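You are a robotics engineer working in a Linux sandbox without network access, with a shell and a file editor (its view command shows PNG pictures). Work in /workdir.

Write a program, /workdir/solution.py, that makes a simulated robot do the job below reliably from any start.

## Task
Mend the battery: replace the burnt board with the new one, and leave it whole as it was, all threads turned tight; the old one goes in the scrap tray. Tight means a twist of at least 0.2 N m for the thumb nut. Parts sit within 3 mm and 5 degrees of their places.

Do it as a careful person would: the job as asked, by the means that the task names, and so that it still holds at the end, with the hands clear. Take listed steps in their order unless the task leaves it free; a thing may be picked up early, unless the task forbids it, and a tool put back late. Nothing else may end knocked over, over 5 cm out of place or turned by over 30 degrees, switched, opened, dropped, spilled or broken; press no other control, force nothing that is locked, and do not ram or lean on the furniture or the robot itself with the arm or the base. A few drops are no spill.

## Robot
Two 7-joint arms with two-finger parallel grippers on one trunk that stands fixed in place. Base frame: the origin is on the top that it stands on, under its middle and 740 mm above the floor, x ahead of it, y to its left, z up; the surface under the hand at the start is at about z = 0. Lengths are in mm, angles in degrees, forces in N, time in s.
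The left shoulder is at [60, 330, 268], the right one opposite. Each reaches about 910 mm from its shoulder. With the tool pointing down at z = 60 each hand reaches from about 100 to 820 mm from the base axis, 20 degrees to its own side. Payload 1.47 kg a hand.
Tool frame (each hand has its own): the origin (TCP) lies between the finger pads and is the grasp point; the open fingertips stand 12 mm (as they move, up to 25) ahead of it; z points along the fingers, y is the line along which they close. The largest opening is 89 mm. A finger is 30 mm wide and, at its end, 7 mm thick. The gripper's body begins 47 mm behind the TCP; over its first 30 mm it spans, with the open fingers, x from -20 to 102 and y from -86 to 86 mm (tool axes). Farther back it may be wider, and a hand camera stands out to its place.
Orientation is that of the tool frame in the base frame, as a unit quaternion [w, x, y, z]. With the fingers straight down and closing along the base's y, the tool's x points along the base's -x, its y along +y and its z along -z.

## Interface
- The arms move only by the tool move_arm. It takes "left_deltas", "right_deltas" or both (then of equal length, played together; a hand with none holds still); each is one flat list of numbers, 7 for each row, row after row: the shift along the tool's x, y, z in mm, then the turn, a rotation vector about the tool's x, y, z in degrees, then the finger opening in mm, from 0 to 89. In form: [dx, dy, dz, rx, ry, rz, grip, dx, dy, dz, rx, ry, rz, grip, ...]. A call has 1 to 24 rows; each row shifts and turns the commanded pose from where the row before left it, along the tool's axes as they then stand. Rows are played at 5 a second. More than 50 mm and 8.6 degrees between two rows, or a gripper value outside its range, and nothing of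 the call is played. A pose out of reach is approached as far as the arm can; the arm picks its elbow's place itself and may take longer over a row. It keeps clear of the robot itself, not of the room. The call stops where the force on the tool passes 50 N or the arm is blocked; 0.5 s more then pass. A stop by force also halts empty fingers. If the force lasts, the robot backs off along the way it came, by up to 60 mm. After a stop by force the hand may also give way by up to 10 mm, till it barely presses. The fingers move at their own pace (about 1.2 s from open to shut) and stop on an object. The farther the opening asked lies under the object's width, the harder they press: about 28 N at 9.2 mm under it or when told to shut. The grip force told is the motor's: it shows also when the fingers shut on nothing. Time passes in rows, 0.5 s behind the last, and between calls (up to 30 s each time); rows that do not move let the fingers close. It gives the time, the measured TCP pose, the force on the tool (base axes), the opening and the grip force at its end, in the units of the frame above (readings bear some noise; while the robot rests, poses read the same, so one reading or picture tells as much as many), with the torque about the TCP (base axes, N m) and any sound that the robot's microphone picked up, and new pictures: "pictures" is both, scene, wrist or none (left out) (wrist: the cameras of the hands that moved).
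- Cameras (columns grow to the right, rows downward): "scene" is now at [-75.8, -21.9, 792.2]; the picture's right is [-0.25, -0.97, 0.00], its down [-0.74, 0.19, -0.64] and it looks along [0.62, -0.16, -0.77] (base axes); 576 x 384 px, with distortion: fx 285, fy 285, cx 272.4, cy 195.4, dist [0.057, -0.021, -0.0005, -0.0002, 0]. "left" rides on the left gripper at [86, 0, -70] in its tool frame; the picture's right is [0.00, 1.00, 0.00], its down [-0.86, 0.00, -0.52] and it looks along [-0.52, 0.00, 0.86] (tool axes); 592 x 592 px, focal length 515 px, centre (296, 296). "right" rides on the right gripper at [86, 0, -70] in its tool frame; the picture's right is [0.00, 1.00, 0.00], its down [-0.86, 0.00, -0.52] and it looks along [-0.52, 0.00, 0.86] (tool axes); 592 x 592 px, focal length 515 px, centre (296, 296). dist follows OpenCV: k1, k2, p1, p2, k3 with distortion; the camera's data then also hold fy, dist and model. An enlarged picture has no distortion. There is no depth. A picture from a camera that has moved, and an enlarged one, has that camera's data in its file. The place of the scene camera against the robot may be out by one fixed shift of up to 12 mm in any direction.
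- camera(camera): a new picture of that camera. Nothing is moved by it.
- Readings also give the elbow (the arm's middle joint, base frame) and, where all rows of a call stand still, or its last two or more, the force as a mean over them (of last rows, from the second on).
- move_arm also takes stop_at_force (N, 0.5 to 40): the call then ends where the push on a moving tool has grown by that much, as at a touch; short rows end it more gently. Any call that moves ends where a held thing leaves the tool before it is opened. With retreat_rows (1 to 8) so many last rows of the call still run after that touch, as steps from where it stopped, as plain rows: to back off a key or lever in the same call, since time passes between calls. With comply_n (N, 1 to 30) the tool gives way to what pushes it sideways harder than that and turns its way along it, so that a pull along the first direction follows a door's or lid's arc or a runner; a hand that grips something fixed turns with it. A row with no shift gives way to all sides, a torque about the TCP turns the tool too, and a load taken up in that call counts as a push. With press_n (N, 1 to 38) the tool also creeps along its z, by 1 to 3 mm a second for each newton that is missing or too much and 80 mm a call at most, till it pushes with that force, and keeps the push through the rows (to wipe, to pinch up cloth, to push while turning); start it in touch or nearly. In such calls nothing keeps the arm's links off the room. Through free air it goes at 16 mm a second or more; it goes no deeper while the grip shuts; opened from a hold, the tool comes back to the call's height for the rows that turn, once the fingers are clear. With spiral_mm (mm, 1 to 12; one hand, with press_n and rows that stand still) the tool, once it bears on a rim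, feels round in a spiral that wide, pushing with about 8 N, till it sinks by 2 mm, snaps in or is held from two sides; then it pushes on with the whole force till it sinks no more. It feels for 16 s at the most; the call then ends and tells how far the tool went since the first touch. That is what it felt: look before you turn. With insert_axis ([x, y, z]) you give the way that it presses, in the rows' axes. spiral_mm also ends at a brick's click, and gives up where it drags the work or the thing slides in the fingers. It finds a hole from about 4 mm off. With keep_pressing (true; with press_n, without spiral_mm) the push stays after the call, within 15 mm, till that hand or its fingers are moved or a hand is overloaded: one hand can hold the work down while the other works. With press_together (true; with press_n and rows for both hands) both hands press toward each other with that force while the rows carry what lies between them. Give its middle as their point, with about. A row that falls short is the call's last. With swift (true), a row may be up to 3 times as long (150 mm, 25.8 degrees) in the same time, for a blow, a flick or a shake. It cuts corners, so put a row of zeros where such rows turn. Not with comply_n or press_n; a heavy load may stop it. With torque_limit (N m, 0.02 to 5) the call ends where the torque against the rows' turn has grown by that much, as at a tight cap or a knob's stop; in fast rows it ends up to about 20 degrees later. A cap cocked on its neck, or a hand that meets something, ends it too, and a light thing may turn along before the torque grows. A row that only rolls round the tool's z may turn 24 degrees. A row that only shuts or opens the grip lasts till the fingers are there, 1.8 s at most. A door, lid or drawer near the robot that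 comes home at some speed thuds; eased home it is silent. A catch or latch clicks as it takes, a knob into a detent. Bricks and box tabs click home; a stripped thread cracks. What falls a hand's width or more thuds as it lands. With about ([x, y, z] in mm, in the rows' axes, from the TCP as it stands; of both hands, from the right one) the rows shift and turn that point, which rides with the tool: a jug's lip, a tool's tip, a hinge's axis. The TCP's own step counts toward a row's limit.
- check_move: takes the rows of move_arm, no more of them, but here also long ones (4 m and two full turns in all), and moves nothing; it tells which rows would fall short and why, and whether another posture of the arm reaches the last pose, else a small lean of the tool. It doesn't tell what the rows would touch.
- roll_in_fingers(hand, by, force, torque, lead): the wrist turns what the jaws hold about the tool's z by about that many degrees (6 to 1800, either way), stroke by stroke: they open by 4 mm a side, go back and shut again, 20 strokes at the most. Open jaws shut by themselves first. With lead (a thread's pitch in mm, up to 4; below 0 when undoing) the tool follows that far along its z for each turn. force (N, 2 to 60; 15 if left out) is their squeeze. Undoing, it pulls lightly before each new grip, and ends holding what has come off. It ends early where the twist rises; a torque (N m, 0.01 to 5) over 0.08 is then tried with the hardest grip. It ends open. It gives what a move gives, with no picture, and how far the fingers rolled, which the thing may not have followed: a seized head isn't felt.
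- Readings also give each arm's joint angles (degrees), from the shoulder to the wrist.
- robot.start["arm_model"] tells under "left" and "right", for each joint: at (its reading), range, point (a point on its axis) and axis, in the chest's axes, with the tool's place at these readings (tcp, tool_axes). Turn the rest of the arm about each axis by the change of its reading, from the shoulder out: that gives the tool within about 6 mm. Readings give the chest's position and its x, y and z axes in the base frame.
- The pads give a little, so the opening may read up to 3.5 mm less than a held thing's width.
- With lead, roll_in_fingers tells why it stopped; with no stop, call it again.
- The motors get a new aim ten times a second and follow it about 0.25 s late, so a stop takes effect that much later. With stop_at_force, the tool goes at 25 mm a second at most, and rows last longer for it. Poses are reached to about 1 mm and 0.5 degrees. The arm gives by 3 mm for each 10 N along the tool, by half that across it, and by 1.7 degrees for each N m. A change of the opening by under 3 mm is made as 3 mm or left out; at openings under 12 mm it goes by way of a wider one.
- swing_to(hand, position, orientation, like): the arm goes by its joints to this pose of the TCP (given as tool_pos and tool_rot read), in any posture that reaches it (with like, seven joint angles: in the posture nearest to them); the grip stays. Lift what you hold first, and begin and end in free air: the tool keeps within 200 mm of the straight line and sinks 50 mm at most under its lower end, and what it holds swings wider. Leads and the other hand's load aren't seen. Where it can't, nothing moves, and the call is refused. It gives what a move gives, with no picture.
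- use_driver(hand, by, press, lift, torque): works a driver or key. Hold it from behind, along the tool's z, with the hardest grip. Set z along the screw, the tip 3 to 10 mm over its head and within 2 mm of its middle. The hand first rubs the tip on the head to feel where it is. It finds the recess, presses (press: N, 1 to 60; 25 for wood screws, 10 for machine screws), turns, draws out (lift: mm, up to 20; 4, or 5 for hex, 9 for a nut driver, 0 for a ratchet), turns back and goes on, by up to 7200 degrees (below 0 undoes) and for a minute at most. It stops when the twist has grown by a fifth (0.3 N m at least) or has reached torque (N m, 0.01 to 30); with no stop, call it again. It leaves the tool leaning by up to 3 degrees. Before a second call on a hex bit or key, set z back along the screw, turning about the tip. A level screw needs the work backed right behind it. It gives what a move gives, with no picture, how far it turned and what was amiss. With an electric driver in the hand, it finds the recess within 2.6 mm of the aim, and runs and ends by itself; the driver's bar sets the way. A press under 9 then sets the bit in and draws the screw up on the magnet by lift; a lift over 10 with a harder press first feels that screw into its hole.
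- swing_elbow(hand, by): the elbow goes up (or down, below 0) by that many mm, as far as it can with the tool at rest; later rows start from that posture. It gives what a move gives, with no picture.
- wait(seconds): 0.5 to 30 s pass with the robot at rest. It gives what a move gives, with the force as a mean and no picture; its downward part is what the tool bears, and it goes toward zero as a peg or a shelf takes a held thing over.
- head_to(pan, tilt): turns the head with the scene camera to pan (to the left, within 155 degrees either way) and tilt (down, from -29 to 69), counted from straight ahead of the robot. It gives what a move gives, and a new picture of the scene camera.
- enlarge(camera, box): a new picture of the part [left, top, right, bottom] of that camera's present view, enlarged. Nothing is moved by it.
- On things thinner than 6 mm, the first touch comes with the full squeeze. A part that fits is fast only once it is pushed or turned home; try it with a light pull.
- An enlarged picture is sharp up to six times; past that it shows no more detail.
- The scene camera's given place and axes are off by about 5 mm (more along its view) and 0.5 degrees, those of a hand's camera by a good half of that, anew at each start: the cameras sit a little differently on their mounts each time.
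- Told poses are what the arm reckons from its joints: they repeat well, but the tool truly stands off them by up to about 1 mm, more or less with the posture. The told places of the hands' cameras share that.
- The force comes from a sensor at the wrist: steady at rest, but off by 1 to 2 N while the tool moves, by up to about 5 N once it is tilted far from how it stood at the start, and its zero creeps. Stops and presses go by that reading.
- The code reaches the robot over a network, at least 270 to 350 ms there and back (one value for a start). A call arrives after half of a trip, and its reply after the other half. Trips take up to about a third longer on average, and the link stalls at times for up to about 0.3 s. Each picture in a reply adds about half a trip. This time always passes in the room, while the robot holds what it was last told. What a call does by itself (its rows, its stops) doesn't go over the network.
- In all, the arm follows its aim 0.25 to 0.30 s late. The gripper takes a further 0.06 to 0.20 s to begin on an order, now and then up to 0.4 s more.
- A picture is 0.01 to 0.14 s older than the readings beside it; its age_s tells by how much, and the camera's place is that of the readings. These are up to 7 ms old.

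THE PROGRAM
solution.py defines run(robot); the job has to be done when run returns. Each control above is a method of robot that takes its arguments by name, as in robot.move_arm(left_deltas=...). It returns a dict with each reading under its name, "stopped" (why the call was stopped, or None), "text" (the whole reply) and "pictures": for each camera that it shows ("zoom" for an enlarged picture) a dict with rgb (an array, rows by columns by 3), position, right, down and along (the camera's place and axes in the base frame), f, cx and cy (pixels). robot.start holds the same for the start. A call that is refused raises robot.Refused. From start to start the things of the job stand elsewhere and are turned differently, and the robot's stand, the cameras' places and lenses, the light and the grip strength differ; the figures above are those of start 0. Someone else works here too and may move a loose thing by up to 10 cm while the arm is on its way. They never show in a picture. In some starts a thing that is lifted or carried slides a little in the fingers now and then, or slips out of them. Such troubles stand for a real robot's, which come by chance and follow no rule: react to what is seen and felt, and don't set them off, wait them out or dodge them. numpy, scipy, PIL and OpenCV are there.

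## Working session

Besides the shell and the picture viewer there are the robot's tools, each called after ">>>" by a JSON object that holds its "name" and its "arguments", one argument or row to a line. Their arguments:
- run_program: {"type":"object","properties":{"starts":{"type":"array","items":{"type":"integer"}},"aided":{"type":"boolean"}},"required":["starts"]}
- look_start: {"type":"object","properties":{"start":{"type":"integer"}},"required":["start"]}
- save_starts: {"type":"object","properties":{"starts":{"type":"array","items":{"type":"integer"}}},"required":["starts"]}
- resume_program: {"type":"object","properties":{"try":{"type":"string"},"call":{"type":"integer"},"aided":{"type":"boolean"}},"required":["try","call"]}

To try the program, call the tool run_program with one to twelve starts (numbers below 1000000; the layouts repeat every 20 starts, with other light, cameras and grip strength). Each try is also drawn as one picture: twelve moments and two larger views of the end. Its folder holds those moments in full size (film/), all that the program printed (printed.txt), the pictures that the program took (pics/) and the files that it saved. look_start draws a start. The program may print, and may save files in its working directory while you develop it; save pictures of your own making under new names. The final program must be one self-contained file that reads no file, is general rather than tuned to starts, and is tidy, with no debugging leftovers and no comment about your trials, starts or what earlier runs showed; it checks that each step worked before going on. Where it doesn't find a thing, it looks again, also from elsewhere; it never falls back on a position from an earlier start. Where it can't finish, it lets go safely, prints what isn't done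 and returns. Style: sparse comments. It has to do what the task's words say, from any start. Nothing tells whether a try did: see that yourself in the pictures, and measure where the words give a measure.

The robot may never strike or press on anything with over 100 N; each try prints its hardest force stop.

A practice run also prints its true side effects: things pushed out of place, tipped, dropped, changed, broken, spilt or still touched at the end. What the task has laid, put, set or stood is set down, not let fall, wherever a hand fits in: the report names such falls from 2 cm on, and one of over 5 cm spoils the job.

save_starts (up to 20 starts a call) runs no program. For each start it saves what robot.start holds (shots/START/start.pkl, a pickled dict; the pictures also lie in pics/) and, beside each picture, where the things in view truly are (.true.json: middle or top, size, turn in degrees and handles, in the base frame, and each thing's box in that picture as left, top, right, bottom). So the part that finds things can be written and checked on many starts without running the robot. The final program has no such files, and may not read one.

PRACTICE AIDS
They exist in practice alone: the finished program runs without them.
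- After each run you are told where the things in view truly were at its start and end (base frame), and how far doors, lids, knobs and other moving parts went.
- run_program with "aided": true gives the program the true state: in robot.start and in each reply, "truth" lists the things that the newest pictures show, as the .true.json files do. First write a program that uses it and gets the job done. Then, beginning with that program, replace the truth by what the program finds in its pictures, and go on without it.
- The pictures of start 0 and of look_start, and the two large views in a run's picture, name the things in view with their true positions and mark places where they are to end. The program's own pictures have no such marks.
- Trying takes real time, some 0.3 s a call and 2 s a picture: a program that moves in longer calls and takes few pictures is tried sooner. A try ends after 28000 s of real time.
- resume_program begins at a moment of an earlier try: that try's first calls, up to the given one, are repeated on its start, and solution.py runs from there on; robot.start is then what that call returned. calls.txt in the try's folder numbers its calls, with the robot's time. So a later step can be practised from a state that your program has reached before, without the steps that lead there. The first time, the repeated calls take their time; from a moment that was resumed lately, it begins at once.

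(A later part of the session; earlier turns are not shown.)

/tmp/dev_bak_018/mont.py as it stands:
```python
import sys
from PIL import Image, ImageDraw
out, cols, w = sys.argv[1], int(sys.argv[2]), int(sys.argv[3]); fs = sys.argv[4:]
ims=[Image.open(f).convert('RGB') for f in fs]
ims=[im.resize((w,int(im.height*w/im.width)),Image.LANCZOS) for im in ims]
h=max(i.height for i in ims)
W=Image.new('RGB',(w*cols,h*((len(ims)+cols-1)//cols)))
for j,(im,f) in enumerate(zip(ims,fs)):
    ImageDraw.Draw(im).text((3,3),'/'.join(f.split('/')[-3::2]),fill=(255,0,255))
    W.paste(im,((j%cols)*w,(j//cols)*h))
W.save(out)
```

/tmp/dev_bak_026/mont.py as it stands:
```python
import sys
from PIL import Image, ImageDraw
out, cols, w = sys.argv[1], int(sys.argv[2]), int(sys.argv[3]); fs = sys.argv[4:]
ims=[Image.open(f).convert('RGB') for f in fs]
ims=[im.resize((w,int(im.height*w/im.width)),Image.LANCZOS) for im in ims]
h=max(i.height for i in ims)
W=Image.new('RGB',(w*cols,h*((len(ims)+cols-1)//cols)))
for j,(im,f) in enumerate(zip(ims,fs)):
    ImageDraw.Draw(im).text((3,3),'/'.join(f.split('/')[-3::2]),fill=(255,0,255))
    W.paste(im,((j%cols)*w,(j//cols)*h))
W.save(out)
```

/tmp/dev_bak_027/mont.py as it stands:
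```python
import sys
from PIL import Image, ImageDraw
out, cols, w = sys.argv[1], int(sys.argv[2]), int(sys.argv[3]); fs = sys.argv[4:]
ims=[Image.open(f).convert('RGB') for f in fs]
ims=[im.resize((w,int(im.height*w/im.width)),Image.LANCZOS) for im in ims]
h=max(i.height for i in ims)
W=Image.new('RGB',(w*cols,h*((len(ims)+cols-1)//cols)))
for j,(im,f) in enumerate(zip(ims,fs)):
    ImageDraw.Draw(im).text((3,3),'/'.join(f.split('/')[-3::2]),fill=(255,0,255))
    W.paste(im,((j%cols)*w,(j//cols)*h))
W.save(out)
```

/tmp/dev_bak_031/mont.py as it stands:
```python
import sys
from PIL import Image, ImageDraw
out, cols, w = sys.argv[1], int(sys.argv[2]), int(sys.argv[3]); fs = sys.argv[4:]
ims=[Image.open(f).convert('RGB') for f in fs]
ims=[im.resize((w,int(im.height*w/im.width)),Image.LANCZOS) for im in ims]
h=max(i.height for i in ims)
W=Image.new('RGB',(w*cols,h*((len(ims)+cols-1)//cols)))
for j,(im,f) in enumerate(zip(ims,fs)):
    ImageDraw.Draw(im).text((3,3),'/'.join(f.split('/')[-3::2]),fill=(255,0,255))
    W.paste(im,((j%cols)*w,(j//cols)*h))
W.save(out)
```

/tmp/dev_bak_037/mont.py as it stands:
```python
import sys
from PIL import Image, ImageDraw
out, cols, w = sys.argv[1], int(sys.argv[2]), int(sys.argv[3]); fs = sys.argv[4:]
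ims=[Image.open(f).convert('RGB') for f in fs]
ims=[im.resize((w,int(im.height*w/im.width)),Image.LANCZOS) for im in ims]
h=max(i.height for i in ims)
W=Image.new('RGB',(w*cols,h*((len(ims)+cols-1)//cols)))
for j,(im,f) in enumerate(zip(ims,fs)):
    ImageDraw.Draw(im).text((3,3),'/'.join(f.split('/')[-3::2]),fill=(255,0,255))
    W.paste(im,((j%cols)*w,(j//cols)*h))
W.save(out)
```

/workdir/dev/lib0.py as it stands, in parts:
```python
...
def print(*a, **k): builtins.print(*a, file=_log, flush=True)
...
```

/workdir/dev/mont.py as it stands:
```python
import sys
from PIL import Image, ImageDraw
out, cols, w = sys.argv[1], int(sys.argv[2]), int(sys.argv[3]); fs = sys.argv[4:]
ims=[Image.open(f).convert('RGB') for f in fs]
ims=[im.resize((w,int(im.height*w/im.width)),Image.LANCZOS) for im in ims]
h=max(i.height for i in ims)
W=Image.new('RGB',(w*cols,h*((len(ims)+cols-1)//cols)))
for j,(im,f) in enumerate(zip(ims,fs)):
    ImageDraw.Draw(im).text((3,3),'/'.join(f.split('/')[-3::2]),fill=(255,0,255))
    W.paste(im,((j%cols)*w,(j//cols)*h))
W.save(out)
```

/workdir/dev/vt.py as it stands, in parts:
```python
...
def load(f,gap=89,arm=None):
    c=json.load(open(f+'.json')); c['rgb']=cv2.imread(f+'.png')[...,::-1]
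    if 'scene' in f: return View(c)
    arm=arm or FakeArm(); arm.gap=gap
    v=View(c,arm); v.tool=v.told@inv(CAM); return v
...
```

>>> {"name": "run_program", "arguments": {
  "starts": [500,501,502,504,506,507,509,511,512,515,517,518]
}}

```text
start 500: the program ran to its end; ended at 797 s after 423 calls; force stops 0; side effects: rp nut1 on the floor; picture: runs/043_start500/film.png
truly, at the start (base frame, mm): new board middle [386.0, -210.0, 8.0], turned 16.0 degrees; service hatch middle [570.0, -40.0, 79.0], turned 0.0 degrees; thumb nut middle [500.0, -40.0, 79.0], turned 0.0 degrees; thumb nut middle [640.0, -40.0, 79.0], turned 0.0 degrees; scrap top [873.0, -109.0, 4.0], turned 27.0 degrees; scooter pack middle [540.0, -40.0, 44.0], turned 0.0 degrees; leaflet middle [661.0, 206.0, 133.0], turned -16.0 degrees
truly, at the end (base frame, mm): service hatch middle [571.0, -39.0, 79.0], turned 0.0 degrees; thumb nut middle [1553.0, -1401.0, -727.0], turned -63.0 degrees; thumb nut middle [621.0, -160.0, 8.0], turned 170.0 degrees; burnt board middle [873.0, -109.0, 12.0], turned 26.0 degrees; scrap top [873.0, -109.0, 4.0], turned 27.0 degrees; scooter pack middle [540.0, -40.0, 44.0], turned 0.0 degrees
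Stopped: the thumb nut is not to be found. Not done: screw a thumb nut on tight; screw a thumb nut on tight; check the closed pack.

start 501: the program ran to its end; ended at 784 s after 364 calls; force stops 0; side effects: none; picture: runs/043_start501/film.png
truly, at the start (base frame, mm): new board middle [249.0, 224.0, 8.0], turned -23.0 degrees; service hatch middle [160.0, -20.0, 79.0], turned -90.0 degrees; thumb nut middle [160.0, 50.0, 79.0], turned -90.0 degrees; thumb nut middle [160.0, -90.0, 79.0], turned -90.0 degrees; scrap top [226.0, -312.0, 4.0], turned -69.0 degrees; leaflet middle [458.0, 0.0, 133.0], turned -83.0 degrees; scrap tray middle [226.0, -312.0, 15.0], turned -69.0 degrees; scooter pack middle [160.0, 10.0, 44.0], turned -90.0 degrees
truly, at the end (base frame, mm): service hatch middle [159.0, -21.0, 78.0], turned -90.0 degrees; thumb nut middle [160.0, 49.0, 79.0], turned -73.0 degrees; thumb nut middle [160.0, -91.0, 79.0], turned -86.0 degrees; burnt board middle [228.0, -318.0, 12.0], turned -69.0 degrees; scrap top [226.0, -312.0, 4.0], turned -69.0 degrees; scooter pack middle [160.0, 9.0, 44.0], turned -90.0 degrees; leaflet middle [458.0, 0.0, 133.0], turned -83.0 degrees; scrap tray middle [226.0, -312.0, 15.0], turned -69.0 degrees
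The new board is in, the pack is closed with both nuts tight, and the burnt board is in the tray.

start 502: the program ran to its end; ended at 901 s after 463 calls; force stops 0; side effects: none; picture: runs/043_start502/film.png
truly, at the start (base frame, mm): new board middle [170.0, 247.0, 8.0], turned 87.0 degrees; service hatch middle [260.0, -70.0, 79.0], turned -90.0 degrees; thumb nut middle [260.0, 0.0, 79.0], turned -90.0 degrees; thumb nut middle [260.0, -140.0, 79.0], turned -90.0 degrees; scrap top [327.0, -346.0, 4.0], turned -123.0 degrees; leaflet middle [555.0, -210.0, 133.0], turned -84.0 degrees; scrap tray middle [327.0, -346.0, 15.0], turned -123.0 degrees; scooter pack middle [260.0, -40.0, 44.0], turned -90.0 degrees
truly, at the end (base frame, mm): new board middle [260.0, -70.0, 58.0], turned -90.0 degrees; service hatch middle [259.0, -70.0, 78.0], turned -90.0 degrees; thumb nut middle [260.0, -1.0, 79.0], turned -91.0 degrees; thumb nut middle [259.0, -141.0, 79.0], turned -75.0 degrees; burnt board middle [329.0, -343.0, 12.0], turned 57.0 degrees; scrap top [327.0, -346.0, 4.0], turned -123.0 degrees; scooter pack middle [260.0, -41.0, 44.0], turned -90.0 degrees; leaflet middle [555.0, -210.0, 133.0], turned -84.0 degrees; scrap tray middle [327.0, -346.0, 15.0], turned -123.0 degrees
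The new board is in, the pack is closed with both nuts tight, and the burnt board is in the tray.

start 504: the program ran to its end; ended at 810 s after 385 calls; force stops 0; side effects: none; picture: runs/043_start504/film.png
truly, at the start (base frame, mm): new board middle [43.0, 207.0, 8.0], turned -151.0 degrees; service hatch middle [260.0, -20.0, 79.0], turned -90.0 degrees; thumb nut middle [260.0, 50.0, 79.0], turned -90.0 degrees; thumb nut middle [260.0, -90.0, 79.0], turned -90.0 degrees; scrap top [268.0, -262.0, 4.0], turned -79.0 degrees; scrap tray middle [268.0, -262.0, 15.0], turned -79.0 degrees; leaflet middle [565.0, -12.0, 133.0], turned -78.0 degrees; scooter pack middle [260.0, 10.0, 44.0], turned -90.0 degrees
truly, at the end (base frame, mm): new board middle [259.0, -21.0, 58.0], turned -89.0 degrees; service hatch middle [260.0, -21.0, 78.0], turned -90.0 degrees; thumb nut middle [259.0, 49.0, 79.0], turned -81.0 degrees; thumb nut middle [259.0, -91.0, 79.0], turned -68.0 degrees; burnt board middle [269.0, -268.0, 12.0], turned -79.0 degrees; scrap top [268.0, -262.0, 4.0], turned -79.0 degrees; scooter pack middle [259.0, 9.0, 44.0], turned -90.0 degrees; scrap tray middle [268.0, -262.0, 15.0], turned -79.0 degrees; leaflet middle [565.0, -12.0, 133.0], turned -78.0 degrees
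The new board is in, the pack is closed with both nuts tight, and the burnt board is in the tray.

start 506: the program ran to its end; ended at 760 s after 375 calls; force stops 0; side effects: none; picture: runs/043_start506/film.png
truly, at the start (base frame, mm): new board middle [835.0, 110.0, 8.0], turned 108.0 degrees; service hatch middle [530.0, 40.0, 79.0], turned -180.0 degrees; thumb nut middle [600.0, 40.0, 79.0], turned -180.0 degrees; thumb nut middle [460.0, 40.0, 79.0], turned -180.0 degrees; scrap top [250.0, 99.0, 4.0], turned -146.0 degrees; leaflet middle [604.0, -224.0, 133.0], turned -160.0 degrees; scooter pack middle [560.0, 40.0, 44.0], turned -180.0 degrees; scrap tray middle [250.0, 99.0, 15.0], turned -146.0 degrees
truly, at the end (base frame, mm): service hatch middle [530.0, 40.0, 78.0], turned 180.0 degrees; thumb nut middle [600.0, 40.0, 79.0], turned -180.0 degrees; thumb nut middle [460.0, 40.0, 79.0], turned -163.0 degrees; burnt board middle [254.0, 102.0, 12.0], turned 34.0 degrees; scrap top [250.0, 99.0, 4.0], turned -146.0 degrees; scooter pack middle [560.0, 40.0, 44.0], turned 180.0 degrees; leaflet middle [604.0, -224.0, 133.0], turned -160.0 degrees; scrap tray middle [250.0, 99.0, 15.0], turned -146.0 degrees
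The new board is in, the pack is closed with both nuts tight, and the burnt board is in the tray.

start 507: the program ran to its end; ended at 887 s after 439 calls; force stops 0; side effects: none; picture: runs/043_start507/film.png
truly, at the start (base frame, mm): new board middle [197.0, 135.0, 8.0], turned 133.0 degrees; service hatch middle [260.0, -120.0, 79.0], turned -90.0 degrees; thumb nut middle [260.0, -50.0, 79.0], turned -90.0 degrees; thumb nut middle [260.0, -190.0, 79.0], turned -90.0 degrees; leaflet middle [509.0, -139.0, 133.0], turned -82.0 degrees; scooter pack middle [260.0, -90.0, 44.0], turned -90.0 degrees; scrap tray middle [214.0, -356.0, 15.0], turned -96.0 degrees
truly, at the end (base frame, mm): service hatch middle [260.0, -120.0, 78.0], turned -90.0 degrees; thumb nut middle [260.0, -50.0, 79.0], turned -68.0 degrees; thumb nut middle [260.0, -190.0, 79.0], turned 80.0 degrees; burnt board middle [214.0, -356.0, 12.0], turned -96.0 degrees; scrap top [214.0, -356.0, 4.0], turned -96.0 degrees; scooter pack middle [260.0, -90.0, 44.0], turned -90.0 degrees; leaflet middle [509.0, -139.0, 133.0], turned -82.0 degrees; scrap tray middle [214.0, -356.0, 15.0], turned -96.0 degrees
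The new board is in, the pack is closed with both nuts tight, and the burnt board is in the tray.

start 509: the program ran to its end; ended at 846 s after 468 calls; force stops 0; side effects: none; picture: runs/043_start509/film.png
truly, at the start (base frame, mm): new board middle [242.0, -164.0, 8.0], turned -152.0 degrees; service hatch middle [570.0, -40.0, 79.0], turned 0.0 degrees; thumb nut middle [500.0, -40.0, 79.0], turned 0.0 degrees; thumb nut middle [640.0, -40.0, 79.0], turned 0.0 degrees; scrap top [806.0, -163.0, 4.0], turned 32.0 degrees; scooter pack middle [540.0, -40.0, 44.0], turned 0.0 degrees; leaflet middle [742.0, 205.0, 133.0], turned 1.0 degrees
truly, at the end (base frame, mm): service hatch middle [569.0, -41.0, 78.0], turned 0.0 degrees; thumb nut middle [499.0, -40.0, 79.0], turned -89.0 degrees; thumb nut middle [639.0, -40.0, 79.0], turned 30.0 degrees; burnt board middle [808.0, -163.0, 12.0], turned 31.0 degrees; scrap top [806.0, -163.0, 4.0], turned 32.0 degrees; scooter pack middle [539.0, -40.0, 44.0], turned 0.0 degrees; leaflet middle [742.0, 205.0, 133.0], turned 1.0 degrees; scrap tray middle [806.0, -163.0, 15.0], turned 32.0 degrees
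Stopped: the pack doesn't look whole. Not done: check the closed pack.

start 511: the program ran to its end; ended at 867 s after 478 calls; force stops 0; side effects: none; picture: runs/043_start511/film.png
truly, at the start (base frame, mm): service hatch middle [260.0, 230.0, 79.0], turned -90.0 degrees; thumb nut middle [260.0, 300.0, 79.0], turned -90.0 degrees; thumb nut middle [260.0, 160.0, 79.0], turned -90.0 degrees; scrap top [164.0, -11.0, 4.0], turned -116.0 degrees; leaflet middle [512.0, 282.0, 133.0], turned -92.0 degrees; scooter pack middle [260.0, 260.0, 44.0], turned -90.0 degrees; scrap tray middle [164.0, -11.0, 15.0], turned -116.0 degrees
truly, at the end (base frame, mm): service hatch middle [260.0, 231.0, 78.0], turned -91.0 degrees; thumb nut middle [260.0, 300.0, 79.0], turned 72.0 degrees; thumb nut middle [259.0, 160.0, 79.0], turned 68.0 degrees; burnt board middle [165.0, -11.0, 12.0], turned 64.0 degrees; scrap top [164.0, -11.0, 4.0], turned -116.0 degrees; scooter pack middle [260.0, 260.0, 44.0], turned -90.0 degrees; leaflet middle [512.0, 282.0, 133.0], turned -92.0 degrees; scrap tray middle [164.0, -11.0, 15.0], turned -116.0 degrees
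The new board is in, the pack is closed with both nuts tight, and the burnt board is in the tray.

start 512: the program ran to its end; ended at 895 s after 464 calls; force stops 0; side effects: none; picture: runs/043_start512/film.png
truly, at the start (base frame, mm): new board middle [49.0, 136.0, 8.0], turned -108.0 degrees; service hatch middle [260.0, -70.0, 79.0], turned -90.0 degrees; thumb nut middle [260.0, 0.0, 79.0], turned -90.0 degrees; thumb nut middle [260.0, -140.0, 79.0], turned -90.0 degrees; scrap top [204.0, -313.0, 4.0], turned -110.0 degrees; leaflet middle [532.0, -201.0, 133.0], turned -85.0 degrees; scooter pack middle [260.0, -40.0, 44.0], turned -90.0 degrees; scrap tray middle [204.0, -313.0, 15.0], turned -110.0 degrees
truly, at the end (base frame, mm): service hatch middle [260.0, -71.0, 78.0], turned -90.0 degrees; thumb nut middle [260.0, -1.0, 79.0], turned -59.0 degrees; thumb nut middle [260.0, -141.0, 79.0], turned -74.0 degrees; burnt board middle [204.0, -312.0, 12.0], turned -110.0 degrees; scrap top [204.0, -313.0, 4.0], turned -110.0 degrees; scooter pack middle [260.0, -41.0, 44.0], turned -90.0 degrees; leaflet middle [532.0, -201.0, 133.0], turned -85.0 degrees; scrap tray middle [204.0, -313.0, 15.0], turned -110.0 degrees
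The new board is in, the pack is closed with both nuts tight, and the burnt board is in the tray.

start 515: the program ran to its end; ended at 864 s after 479 calls; force stops 0; side effects: none; picture: runs/043_start515/film.png
truly, at the start (base frame, mm): new board middle [157.0, 210.0, 8.0], turned -151.0 degrees; service hatch middle [260.0, -70.0, 79.0], turned -90.0 degrees; thumb nut middle [260.0, 0.0, 79.0], turned -90.0 degrees; thumb nut middle [260.0, -140.0, 79.0], turned -90.0 degrees; scrap top [260.0, -329.0, 4.0], turned -99.0 degrees; scooter pack middle [260.0, -40.0, 44.0], turned -90.0 degrees; leaflet middle [544.0, -130.0, 133.0], turned -84.0 degrees; scrap tray middle [260.0, -329.0, 15.0], turned -99.0 degrees
truly, at the end (base frame, mm): service hatch middle [260.0, -70.0, 78.0], turned -90.0 degrees; thumb nut middle [259.0, 0.0, 79.0], turned -62.0 degrees; thumb nut middle [259.0, -140.0, 79.0], turned -48.0 degrees; burnt board middle [259.0, -329.0, 12.0], turned -98.0 degrees; scrap top [260.0, -329.0, 4.0], turned -99.0 degrees; scooter pack middle [259.0, -40.0, 44.0], turned -90.0 degrees; leaflet middle [544.0, -130.0, 133.0], turned -84.0 degrees; scrap tray middle [260.0, -329.0, 15.0], turned -99.0 degrees
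The new board is in, the pack is closed with both nuts tight, and the burnt board is in the tray.

start 517: the program ran to its end; ended at 924 s after 516 calls; force stops 0; side effects: none; picture: runs/043_start517/film.png
truly, at the start (base frame, mm): new board middle [204.0, 217.0, 8.0], turned 25.0 degrees; service hatch middle [260.0, -170.0, 79.0], turned -90.0 degrees; thumb nut middle [260.0, -100.0, 79.0], turned -90.0 degrees; thumb nut middle [260.0, -240.0, 79.0], turned -90.0 degrees; leaflet middle [453.0, -125.0, 133.0], turned -96.0 degrees; scooter pack middle [260.0, -140.0, 44.0], turned -90.0 degrees; scrap tray middle [170.0, -478.0, 15.0], turned -104.0 degrees
truly, at the end (base frame, mm): service hatch middle [260.0, -169.0, 78.0], turned -90.0 degrees; thumb nut middle [260.0, -100.0, 79.0], turned -132.0 degrees; thumb nut middle [260.0, -240.0, 79.0], turned 47.0 degrees; burnt board middle [166.0, -494.0, 12.0], turned 76.0 degrees; scrap top [170.0, -478.0, 4.0], turned -104.0 degrees; scooter pack middle [260.0, -140.0, 44.0], turned -90.0 degrees; leaflet middle [453.0, -125.0, 133.0], turned -96.0 degrees; scrap tray middle [170.0, -478.0, 15.0], turned -104.0 degrees
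The new board is in, the pack is closed with both nuts tight, and the burnt board is in the tray.

start 518: the program ran to its end; ended at 813 s after 424 calls; force stops 0; side effects: none; picture: runs/043_start518/film.png
truly, at the start (base frame, mm): service hatch middle [260.0, 130.0, 79.0], turned -90.0 degrees; thumb nut middle [260.0, 200.0, 79.0], turned -90.0 degrees; thumb nut middle [260.0, 60.0, 79.0], turned -90.0 degrees; scrap top [152.0, -72.0, 4.0], turned -86.0 degrees; leaflet middle [506.0, 106.0, 133.0], turned -91.0 degrees; scooter pack middle [260.0, 160.0, 44.0], turned -90.0 degrees; scrap tray middle [152.0, -72.0, 15.0], turned -86.0 degrees
truly, at the end (base frame, mm): service hatch middle [260.0, 129.0, 78.0], turned -90.0 degrees; thumb nut middle [260.0, 200.0, 79.0], turned -110.0 degrees; thumb nut middle [259.0, 60.0, 79.0], turned -61.0 degrees; burnt board middle [152.0, -75.0, 12.0], turned -86.0 degrees; scrap top [152.0, -72.0, 4.0], turned -86.0 degrees; scooter pack middle [260.0, 160.0, 44.0], turned -90.0 degrees; leaflet middle [506.0, 106.0, 133.0], turned -91.0 degrees; scrap tray middle [152.0, -72.0, 15.0], turned -86.0 degrees
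The new board is in, the pack is closed with both nuts tight, and the burnt board is in the tray.
```

View /workdir/runs/043_start500/film.png

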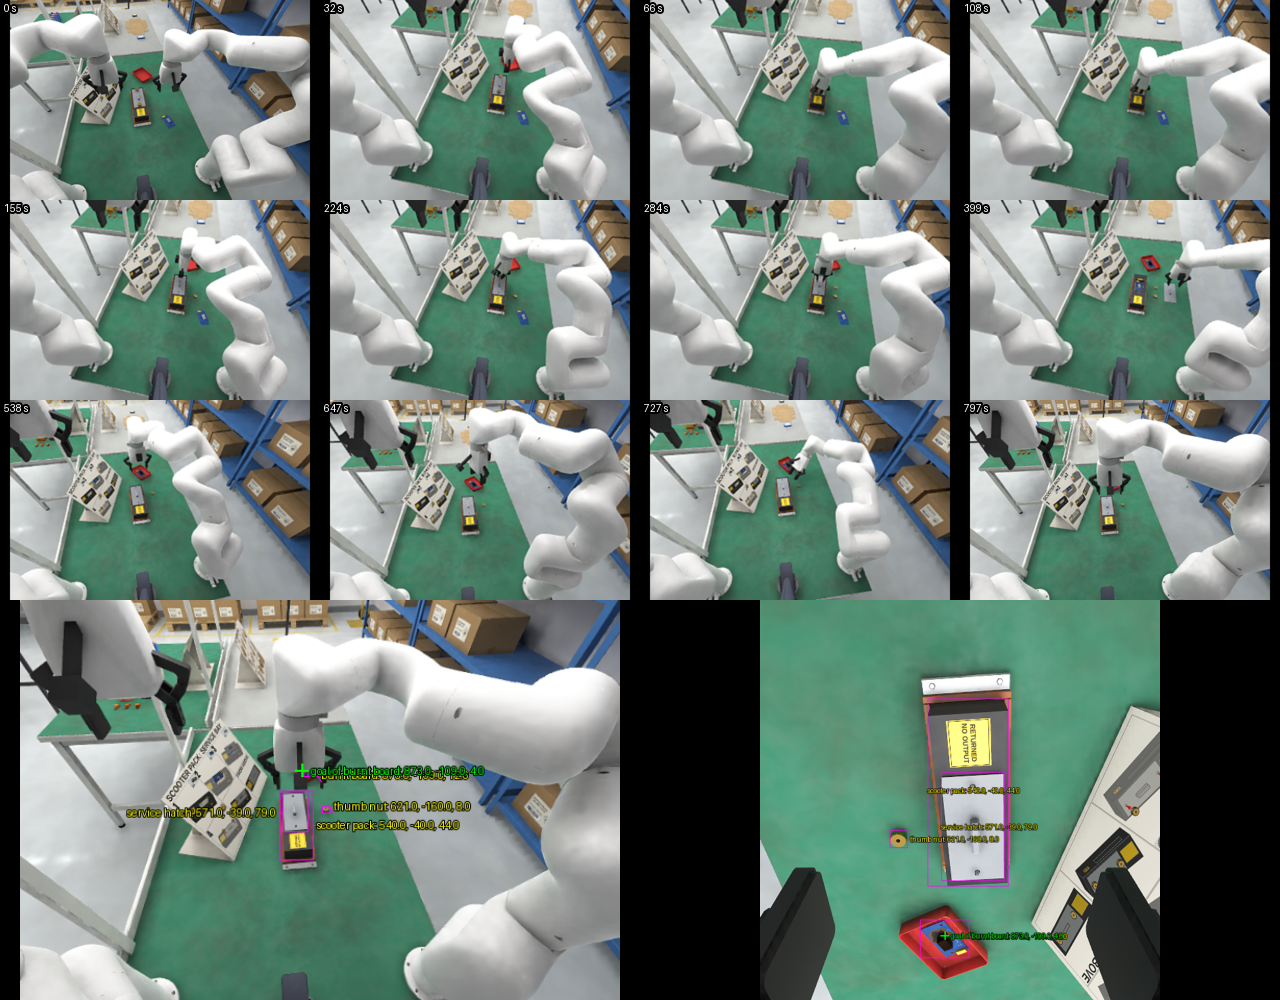

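```bash
cd /workdir; ls runs/043_start500; sed -n 215,300p runs/043_start500/calls.txt | cut -c1-220; ls runs/043_start500/pics | tr '\n' ' '; echo; ls runs/043_start509/pics | tail -12 | tr '\n' ' '; tail -12 runs/043_start509/calls.txt
```

```text
calls.txt
film
film.png
pics
printed.txt
solution.py
215 432.0 s move_arm
216 433.8 s move_arm
217 434.9 s move_arm
218 435.5 s check_move
219 439.3 s move_arm
220 440.5 s move_arm
221 441.5 s check_move
222 442.8 s move_arm
223 444.1 s move_arm
224 445.4 s move_arm
225 448.1 s move_arm
226 449.6 s move_arm
227 451.4 s move_arm
228 452.7 s move_arm
229 453.0 s check_move
230 455.6 s move_arm
231 456.9 s move_arm
232 457.1 s check_move
233 458.6 s move_arm
234 459.7 s move_arm
235 460.2 s check_move
236 463.6 s move_arm
237 464.8 s move_arm
238 465.6 s check_move
239 470.0 s move_arm
240 471.0 s move_arm
241 471.6 s check_move
242 473.9 s move_arm
243 474.9 s move_arm
244 475.6 s check_move
245 479.8 s move_arm
246 480.9 s move_arm
247 483.1 s head_to
248 483.6 s check_move
249 485.3 s move_arm
250 485.6 s check_move
251 486.8 s move_arm
252 487.9 s move_arm
253 488.3 s check_move
254 491.8 s move_arm
255 492.8 s move_arm
256 493.3 s check_move
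257 496.7 s move_arm
258 497.8 s move_arm
259 498.3 s check_move
260 501.7 s move_arm
261 502.8 s move_arm
262 503.9 s check_move
263 506.7 s move_arm
264 507.8 s move_arm
265 508.7 s check_move
266 513.0 s move_arm
267 514.0 s move_arm
268 514.9 s check_move
269 519.2 s move_arm
270 520.2 s move_arm
271 521.9 s move_arm
272 523.9 s check_move
273 526.6 s move_arm
274 527.6 s move_arm
275 529.1 s move_arm
276 529.4 s check_move
277 531.5 s move_arm
278 532.5 s move_arm
279 533.4 s check_move
280 537.6 s move_arm
281 539.0 s move_arm
282 539.9 s check_move
283 544.1 s move_arm
284 545.2 s move_arm
285 546.9 s move_arm
286 548.9 s head_to
287 549.4 s check_move
288 549.7 s check_move
289 555.5 s move_arm
290 555.9 s check_move
291 558.2 s move_arm
292 559.2 s move_arm
293 559.7 s check_move
294 563.1 s move_arm
295 564.2 s move_arm
296 564.7 s check_move
297 568.2 s move_arm
298 569.2 s move_arm
299 569.7 s check_move
300 573.2 s move_arm
000_left.json 000_left.png 000_right.json 000_right.png 000_scene.json 000_scene.png 001_scene.json 001_scene.png 003_scene.json 003_scene.png 008_right.json 008_right.png 011_right.json 011_right.png 015_right.json 015_right.png 018_right.json 018_right.png 024_right.json 024_right.png 028_right.json 028_right.png 077_right.json 077_right.png 086_right.json 086_right.png 090_right.json 090_right.png 141_right.json 141_right.png 149_right.json 149_right.png 152_right.json 152_right.png 165_right.json 165_right.png 172_right.json 172_right.png 175_right.json 175_right.png 190_right.json 190_right.png 200_right.json 200_right.png 204_right.json 204_right.png 208_right.json 208_right.png 221_right.json 221_right.png 230_right.json 230_right.png 234_right.json 234_right.png 246_right.json 246_right.png 256_right.json 256_right.png 259_right.json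 259_right.png 274_right.json 274_right.png 277_right.json 277_right.png 281_right.json 281_right.png 284_right.json 284_right.png 287_right.json 287_right.png 288_scene.json 288_scene.png 293_right.json 293_right.png 296_right.json 296_right.png 299_right.json 299_right.png 302_right.json 302_right.png 305_right.json 305_right.png 309_right.json 309_right.png 312_right.json 312_right.png 313_right.json 313_right.png 316_right.json 316_right.png 320_right.json 320_right.png 324_right.json 324_right.png 327_right.json 327_right.png 328_right.json 328_right.png 329_scene.json 329_scene.png 335_right.json 335_right.png 338_right.json 338_right.png 341_right.json 341_right.png 344_right.json 344_right.png 348_right.json 348_right.png 352_right.json 352_right.png 357_right.json 357_right.png 360_right.json 360_right.png 365_right.json 365_right.png 368_right.json 368_right.png 372_right.json 372_right.png 375_right.json 375_right.png 378_right.json 378_right.png 381_right.json 381_right.png 385_right.json 385_right.png 386_scene.json 386_scene.png 389_right.json 389_right.png 392_right.json 392_right.png 395_right.json 395_right.png 398_right.json 398_right.png 401_right.json 401_right.png 406_right.json 406_right.png 410_right.json 410_right.png 413_right.json 413_right.png 416_right.json 416_right.png 419_right.json 419_right.png 422_right.json 422_right.png 425_right.json 425_right.png 426_right.json 426_right.png 429_right.json 429_right.png 434_right.json 434_right.png 437_right.json 437_right.png 440_right.json 440_right.png 441_right.json 441_right.png 442_scene.json 442_scene.png 445_right.json 445_right.png 448_right.json 448_right.png 451_right.json 451_right.png 454_right.json 454_right.png 457_right.json 457_right.png 462_right.json 462_right.png 465_right.json 465_right.png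 469_right.json 469_right.png 472_right.json 472_right.png 
290_right.json 290_right.png 292_right.json 292_right.png 398_right.json 398_right.png 412_right.json 412_right.png 414_right.json 414_right.png 518_right.json 518_right.png 457 832.1 s move_arm
458 833.1 s move_arm
459 834.2 s move_arm
460 835.2 s move_arm
461 836.3 s move_arm
462 837.7 s move_arm
463 839.2 s move_arm
464 839.5 s check_move
465 841.4 s move_arm
466 842.4 s move_arm
467 845.0 s move_arm
468 846.3 s move_arm
```

```bash
cd /workdir && p=runs/043_start500/pics; python3 dev/mont.py tmp/m1.png 4 380 $p/221_right.png $p/230_right.png $p/234_right.png $p/246_right.png $p/256_right.png $p/259_right.png $p/274_right.png $p/277_right.png $p/281_right.png $p/284_right.png $p/287_right.png $p/288_scene.png; for n in 221 230 234 246 256 259 274 277 281; do echo $n $(python3 -c "
import json;d=json.load(open('$p/${n}_right.json'));print({k:d[k] for k in d if k in ('position','clock','time')})"); done; sed -n 180,216p runs/043_start500/calls.txt | tr '\n' ';'
```

```text
221 {'position': [658.7, -39.7, 218.4]}
230 {'position': [657.9, -40.8, 218.3]}
234 {'position': [687.6, -259.2, 169.8]}
246 {'position': [659.0, -39.5, 238.6]}
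256 {'position': [658.8, -39.5, 237.5]}
259 {'position': [542.7, -245.8, 166.2]}
274 {'position': [605.5, -180.6, 309.8]}
277 {'position': [494.8, -208.9, 309.8]}
281 {'position': [620.4, -128.1, 309.7]}
180 372.4 s move_arm;181 374.4 s move_arm;182 374.8 s check_move;183 377.9 s move_arm;184 379.1 s move_arm;185 380.7 s move_arm;186 381.9 s move_arm;187 383.2 s move_arm;188 384.4 s move_arm;189 389.9 s move_arm;190 391.4 s move_arm;191 392.8 s move_arm;192 394.5 s move_arm;193 395.5 s move_arm;194 396.1 s check_move;195 399.2 s move_arm;196 400.2 s move_arm;197 400.9 s check_move;198 402.3 s move_arm;199 403.6 s move_arm;200 404.8 s move_arm;201 406.0 s move_arm;202 408.9 s move_arm;203 410.6 s move_arm;204 412.5 s move_arm;205 413.9 s move_arm;206 414.1 s check_move;207 417.2 s move_arm;208 418.2 s move_arm;209 419.9 s move_arm;210 421.2 s move_arm;211 422.5 s move_arm;212 423.7 s move_arm;213 429.1 s move_arm;214 430.6 s move_arm;215 432.0 s move_arm;216 433.8 s move_arm;
```

View /workdir/tmp/m1.png

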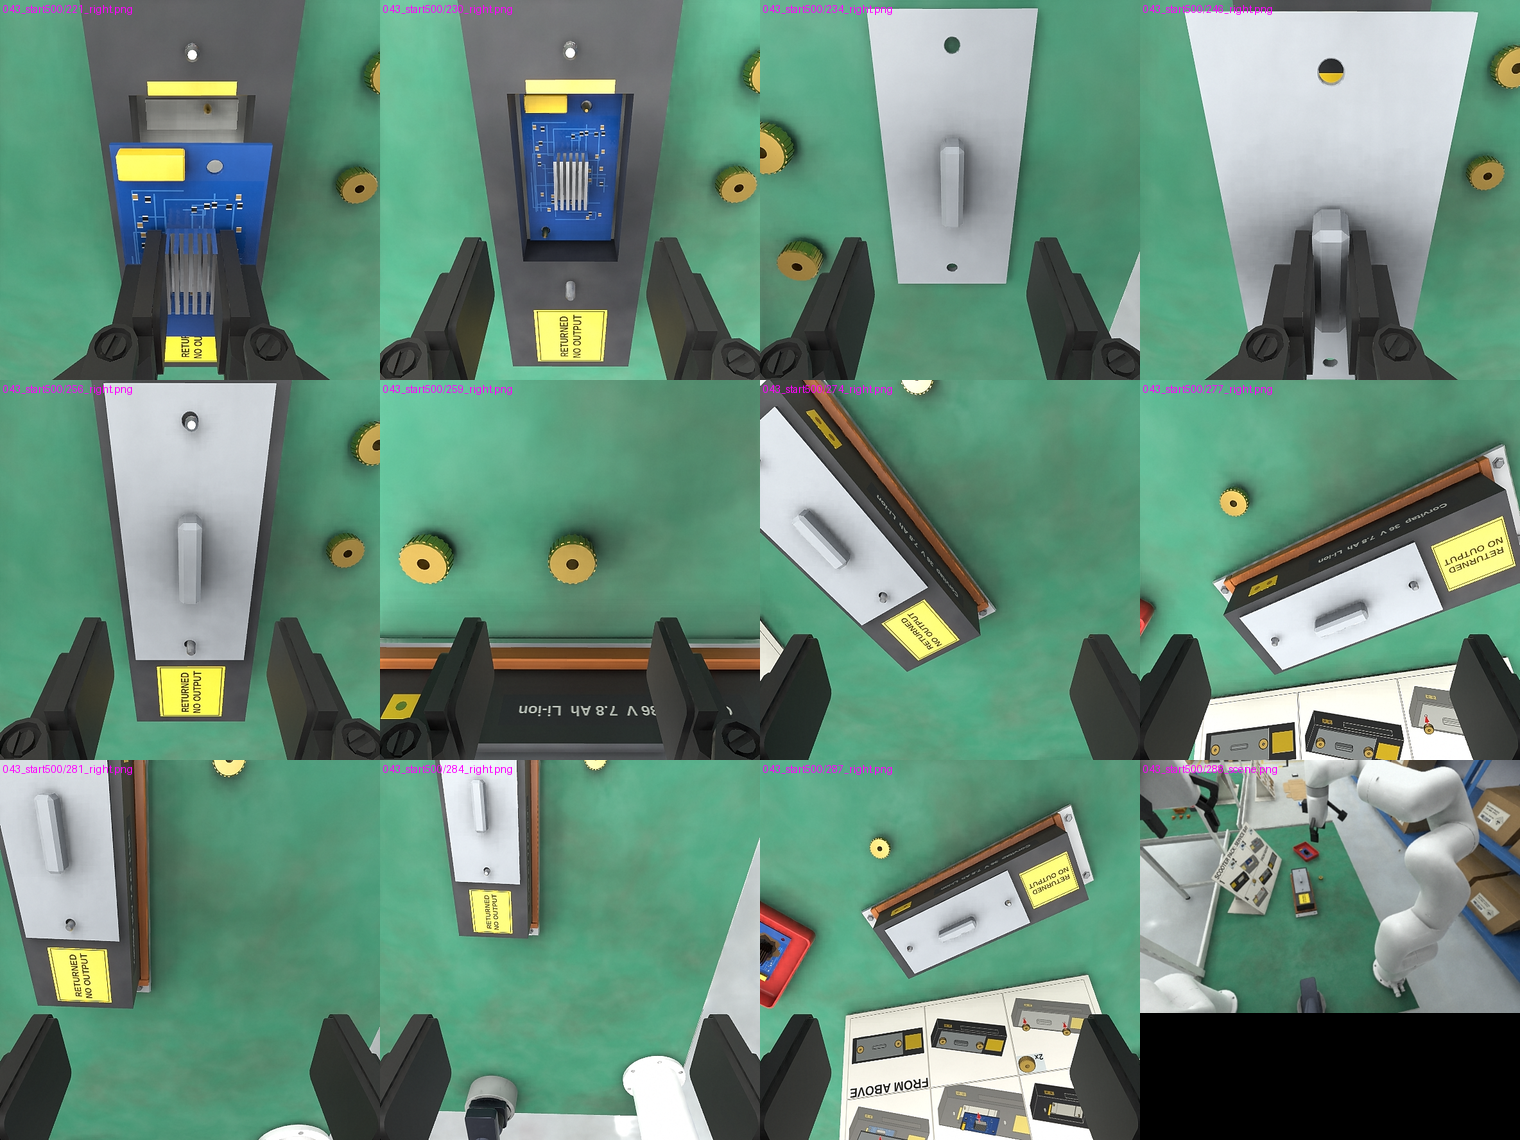

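```bash
cd /workdir && ls runs/043_start509/pics | grep png | tr '\n' ' '; p=runs/043_start509/pics; python3 dev/mont.py tmp/m1.png 2 592 $p/414_right.png $p/518_right.png; cat dev/spy.py; grep -h -A3 "left the tool" runs/04[12]*/log.txt | cut -c1-420 | head -30
```

```text
000_left.png 000_right.png 000_scene.png 001_scene.png 003_scene.png 008_right.png 011_right.png 015_right.png 018_right.png 022_right.png 028_right.png 085_right.png 094_right.png 099_right.png 142_right.png 152_right.png 155_right.png 168_right.png 178_right.png 181_right.png 196_right.png 206_right.png 209_right.png 223_right.png 229_right.png 234_right.png 245_right.png 255_right.png 258_right.png 272_right.png 275_right.png 290_right.png 292_right.png 398_right.png 412_right.png 414_right.png 518_right.png 

_log = open("log.txt", "w")
np.set_printoptions(precision=2, suppress=True, linewidth=250)
def log(*a): _log.write(" ".join(str(x) for x in a) + "\n"); _log.flush()
import traceback
def show(T): return "(%.1f %.1f %.1f|%.1f %.1f)" % (*T[:3, 3], yaw_of(T), tilt_of(T))
class Spy:
    def __init__(s, robot):
        s._r = robot; s.start = robot.start; s.Refused = robot.Refused; s.n = 0; s.truth = robot.start.get("truth", []); s.last = None
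    def __getattr__(s, name):
        def call(**k):
            s.n += 1
            try: r = getattr(s._r, name)(**k)
            except s.Refused as e: log("#%d %s REFUSED %s" % (s.n, name, str(e)[:200])); raise
            s.truth = r.get("truth", s.truth)
            side = "left" if ("left_deltas" in k or k.get("hand") == "left" or k.get("camera") == "left") else "right"
            opts = {a: b for a, b in k.items() if "deltas" not in a and a != "hand"}
            extra = " / ".join(l for l in r["text"].split("\n") if not l.startswith(("left_", "right_", "chest", "head pan", "clock", "left joints", "right joints", "stops so far")))
            extra = extra.replace("; the commanded pose now lies on the row's line, as far along as the tool got", "").replace("the force on the tool changed by as much as was asked", "TOUCH")
            t = ""
            if side + "_tool_pos" in r and name != "camera":
                w, x, y, z = r[side + "_tool_rot"]; R = Rotation.from_quat([x, y, z, w]).as_matrix()
                d = k.get(side + "_deltas", [])
                t = "t%.0f n%d g%s p%s yaw%.1f tilt%.1f q%s F%s Mz%.2f gap%.1f/%.0f" % (r["clock"], len(d) // 7, d[-1] if d else "", r[side + "_tool_pos"], np.degrees(np.arctan2(R[1, 0], R[0, 0])), tilt_of(R), [int(v) for v in r[side + "_joint angles"]], r[side + "_force"], r[side + "_moment"][2], r[side + "_finger_gap"], r[side + "_grip_force"])
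            if name == "check_move": log("#%d check %s %s" % (s.n, side[0].upper(), "ok" if "fall short" not in r["text"] else extra[:330])); return r
            log("#%d %s %s %s %s %s" % (s.n, name[:5], side[0].upper(), opts or "", t.replace(", ", ","), extra[:260]))
            cur = {str((x["name"][:7], x["centre"], x["yaw"], x["tilt"])).replace(" ", "").replace(".0", "").replace("'", "") for x in s.truth if "centre" in x}
            if s.last is not None and cur - s.last: log("      T", *sorted(cur - s.last))
            s.last = cur if s.last is None else cur | {c for c in s.last if c[:8] not in {d[:8] for d in cur}}
            return r
        return call
#144 move_ R {'stop_at_force': 12} t311 n5 g6.0 p[563.9,-41.4,103.7] yaw0.2 tilt35.0 q[35,19,-5,122,-64,17,90] F[-0.3,-0.3,-0.1] Mz0.05 gap6.5/0 stopped in row 5 (right hand): the held thing left the tool; the commanded pose is now the measured one
      T (burntb,[570,-40,58],0,0)
   MISSING burnt board
#145 move_ R  t312 n2 g6.0 p[563.4,-41.3,143.8] yaw0.2 tilt35.0 q[33,14,-2,123,-56,20,81] F[-0.2,-0.4,-0.2] Mz0.05 gap6.5/0 
--
#71 move_ R  t157 n18 g13.0 p[298.9,-80.1,130.8] yaw90.1 tilt0.3 q[27,-16,18,150,7,45,-49] F[-0.3,-0.2,-0.4] Mz0.01 gap12.4/0 stopped in row 16 (right hand): the held thing left the tool; the commanded pose is now the measured one
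      T (thumbn,[289,-173,8],156,180)
   MISSING thumb nut
#72 move_ R  t158 n2 g13.0 p[299.4,-80.0,171.0] yaw90.2 tilt0.2 q[27,-20,17,146,8,53,-50] F[-0.2,-0.2,-0.2] Mz0.00 gap12.4/0 
--
#203 move_ L  t415 n2 g0.0 p[160.5,-18.8,153.3] yaw-90.2 tilt0.3 q[121,-20,-46,144,-19,52,0] F[0.0,0.4,-0.2] Mz0.00 gap0.0/18 stopped in row 2 (left hand): the held thing left the tool; the commanded pose is now the measured one
      T (service,[170,-23,88],-90,16)
   MISSING hatch
#204 move_ L  t416 n2 g0.0 p[161.0,-18.5,193.5] yaw-90.2 tilt0.3 q[119,-24,-42,140,-19,59,0] F[-0.5,0.1,-0.3] Mz-0.01 gap0.0/19 
--
#238 move_ L {'stop_at_force': 12} t472 n5 g6.0 p[159.5,-19.8,99.4] yaw-89.8 tilt0.7 q[65,-7,9,148,1,39,-16] F[0.1,-0.1,0.0] Mz-0.01 gap6.4/0 stopped in row 5 (left hand): the held thing left the tool; the commanded pose is now the measured one
      T (burntb,[159,-19,58],-90,0)
   MISSING burnt board
#239 move_ L  t473 n2 g6.0 p[159.6,-19.2,139.4] yaw-89.8 tilt0.7 q[65,-13,9,146,2,47,-17] F[0.0,-0.1,-0.1] Mz0.00 gap6.4/0 
--
#375 move_ L  t703 n23 g13.2 p[300.4,136.3,149.7] yaw-21.4 tilt0.2 q[44,-25,-5,155,-3,50,20] F[0.0,0.2,0.3] Mz0.00 gap13.2/0 heard: thud / stopped in row 11 (left hand): the held thing left the tool; the commanded pose is now the measured one
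      T (thumbn,[267,214,8],-36,180)
   MISSING thumb nut
#376 move_ L  t704 n2 g13.2 p[300.1,136.1,188.7] yaw-21.3 tilt0.3 q[44,-29,-5,151,-2,58,20] F[-0.2,0.5,-0.1] Mz0.00 gap13.2/0 
--
#55 move_ R  t137 n3 g13.0 p[539.7,-160.1,44.0] yaw-90.0 tilt0.4 q[45,26,-26,118,17,39,97] F[0.1,0.2,0.0] Mz0.00 gap12.8/0 stopped in row 3 (right hand): the held thing left the tool; the commanded pose is now the measured one
      T (thumbn,[540,-160,8],134,0)
   MISSING thumb nut
#56 move_ R  t138 n2 g13.0 p[539.6,-160.0,84.1] yaw-90.0 tilt0.4 q[46,21,-28,118,13,44,99] F[0.2,0.2,-0.2] Mz0.00 gap12.8/0 
--
```

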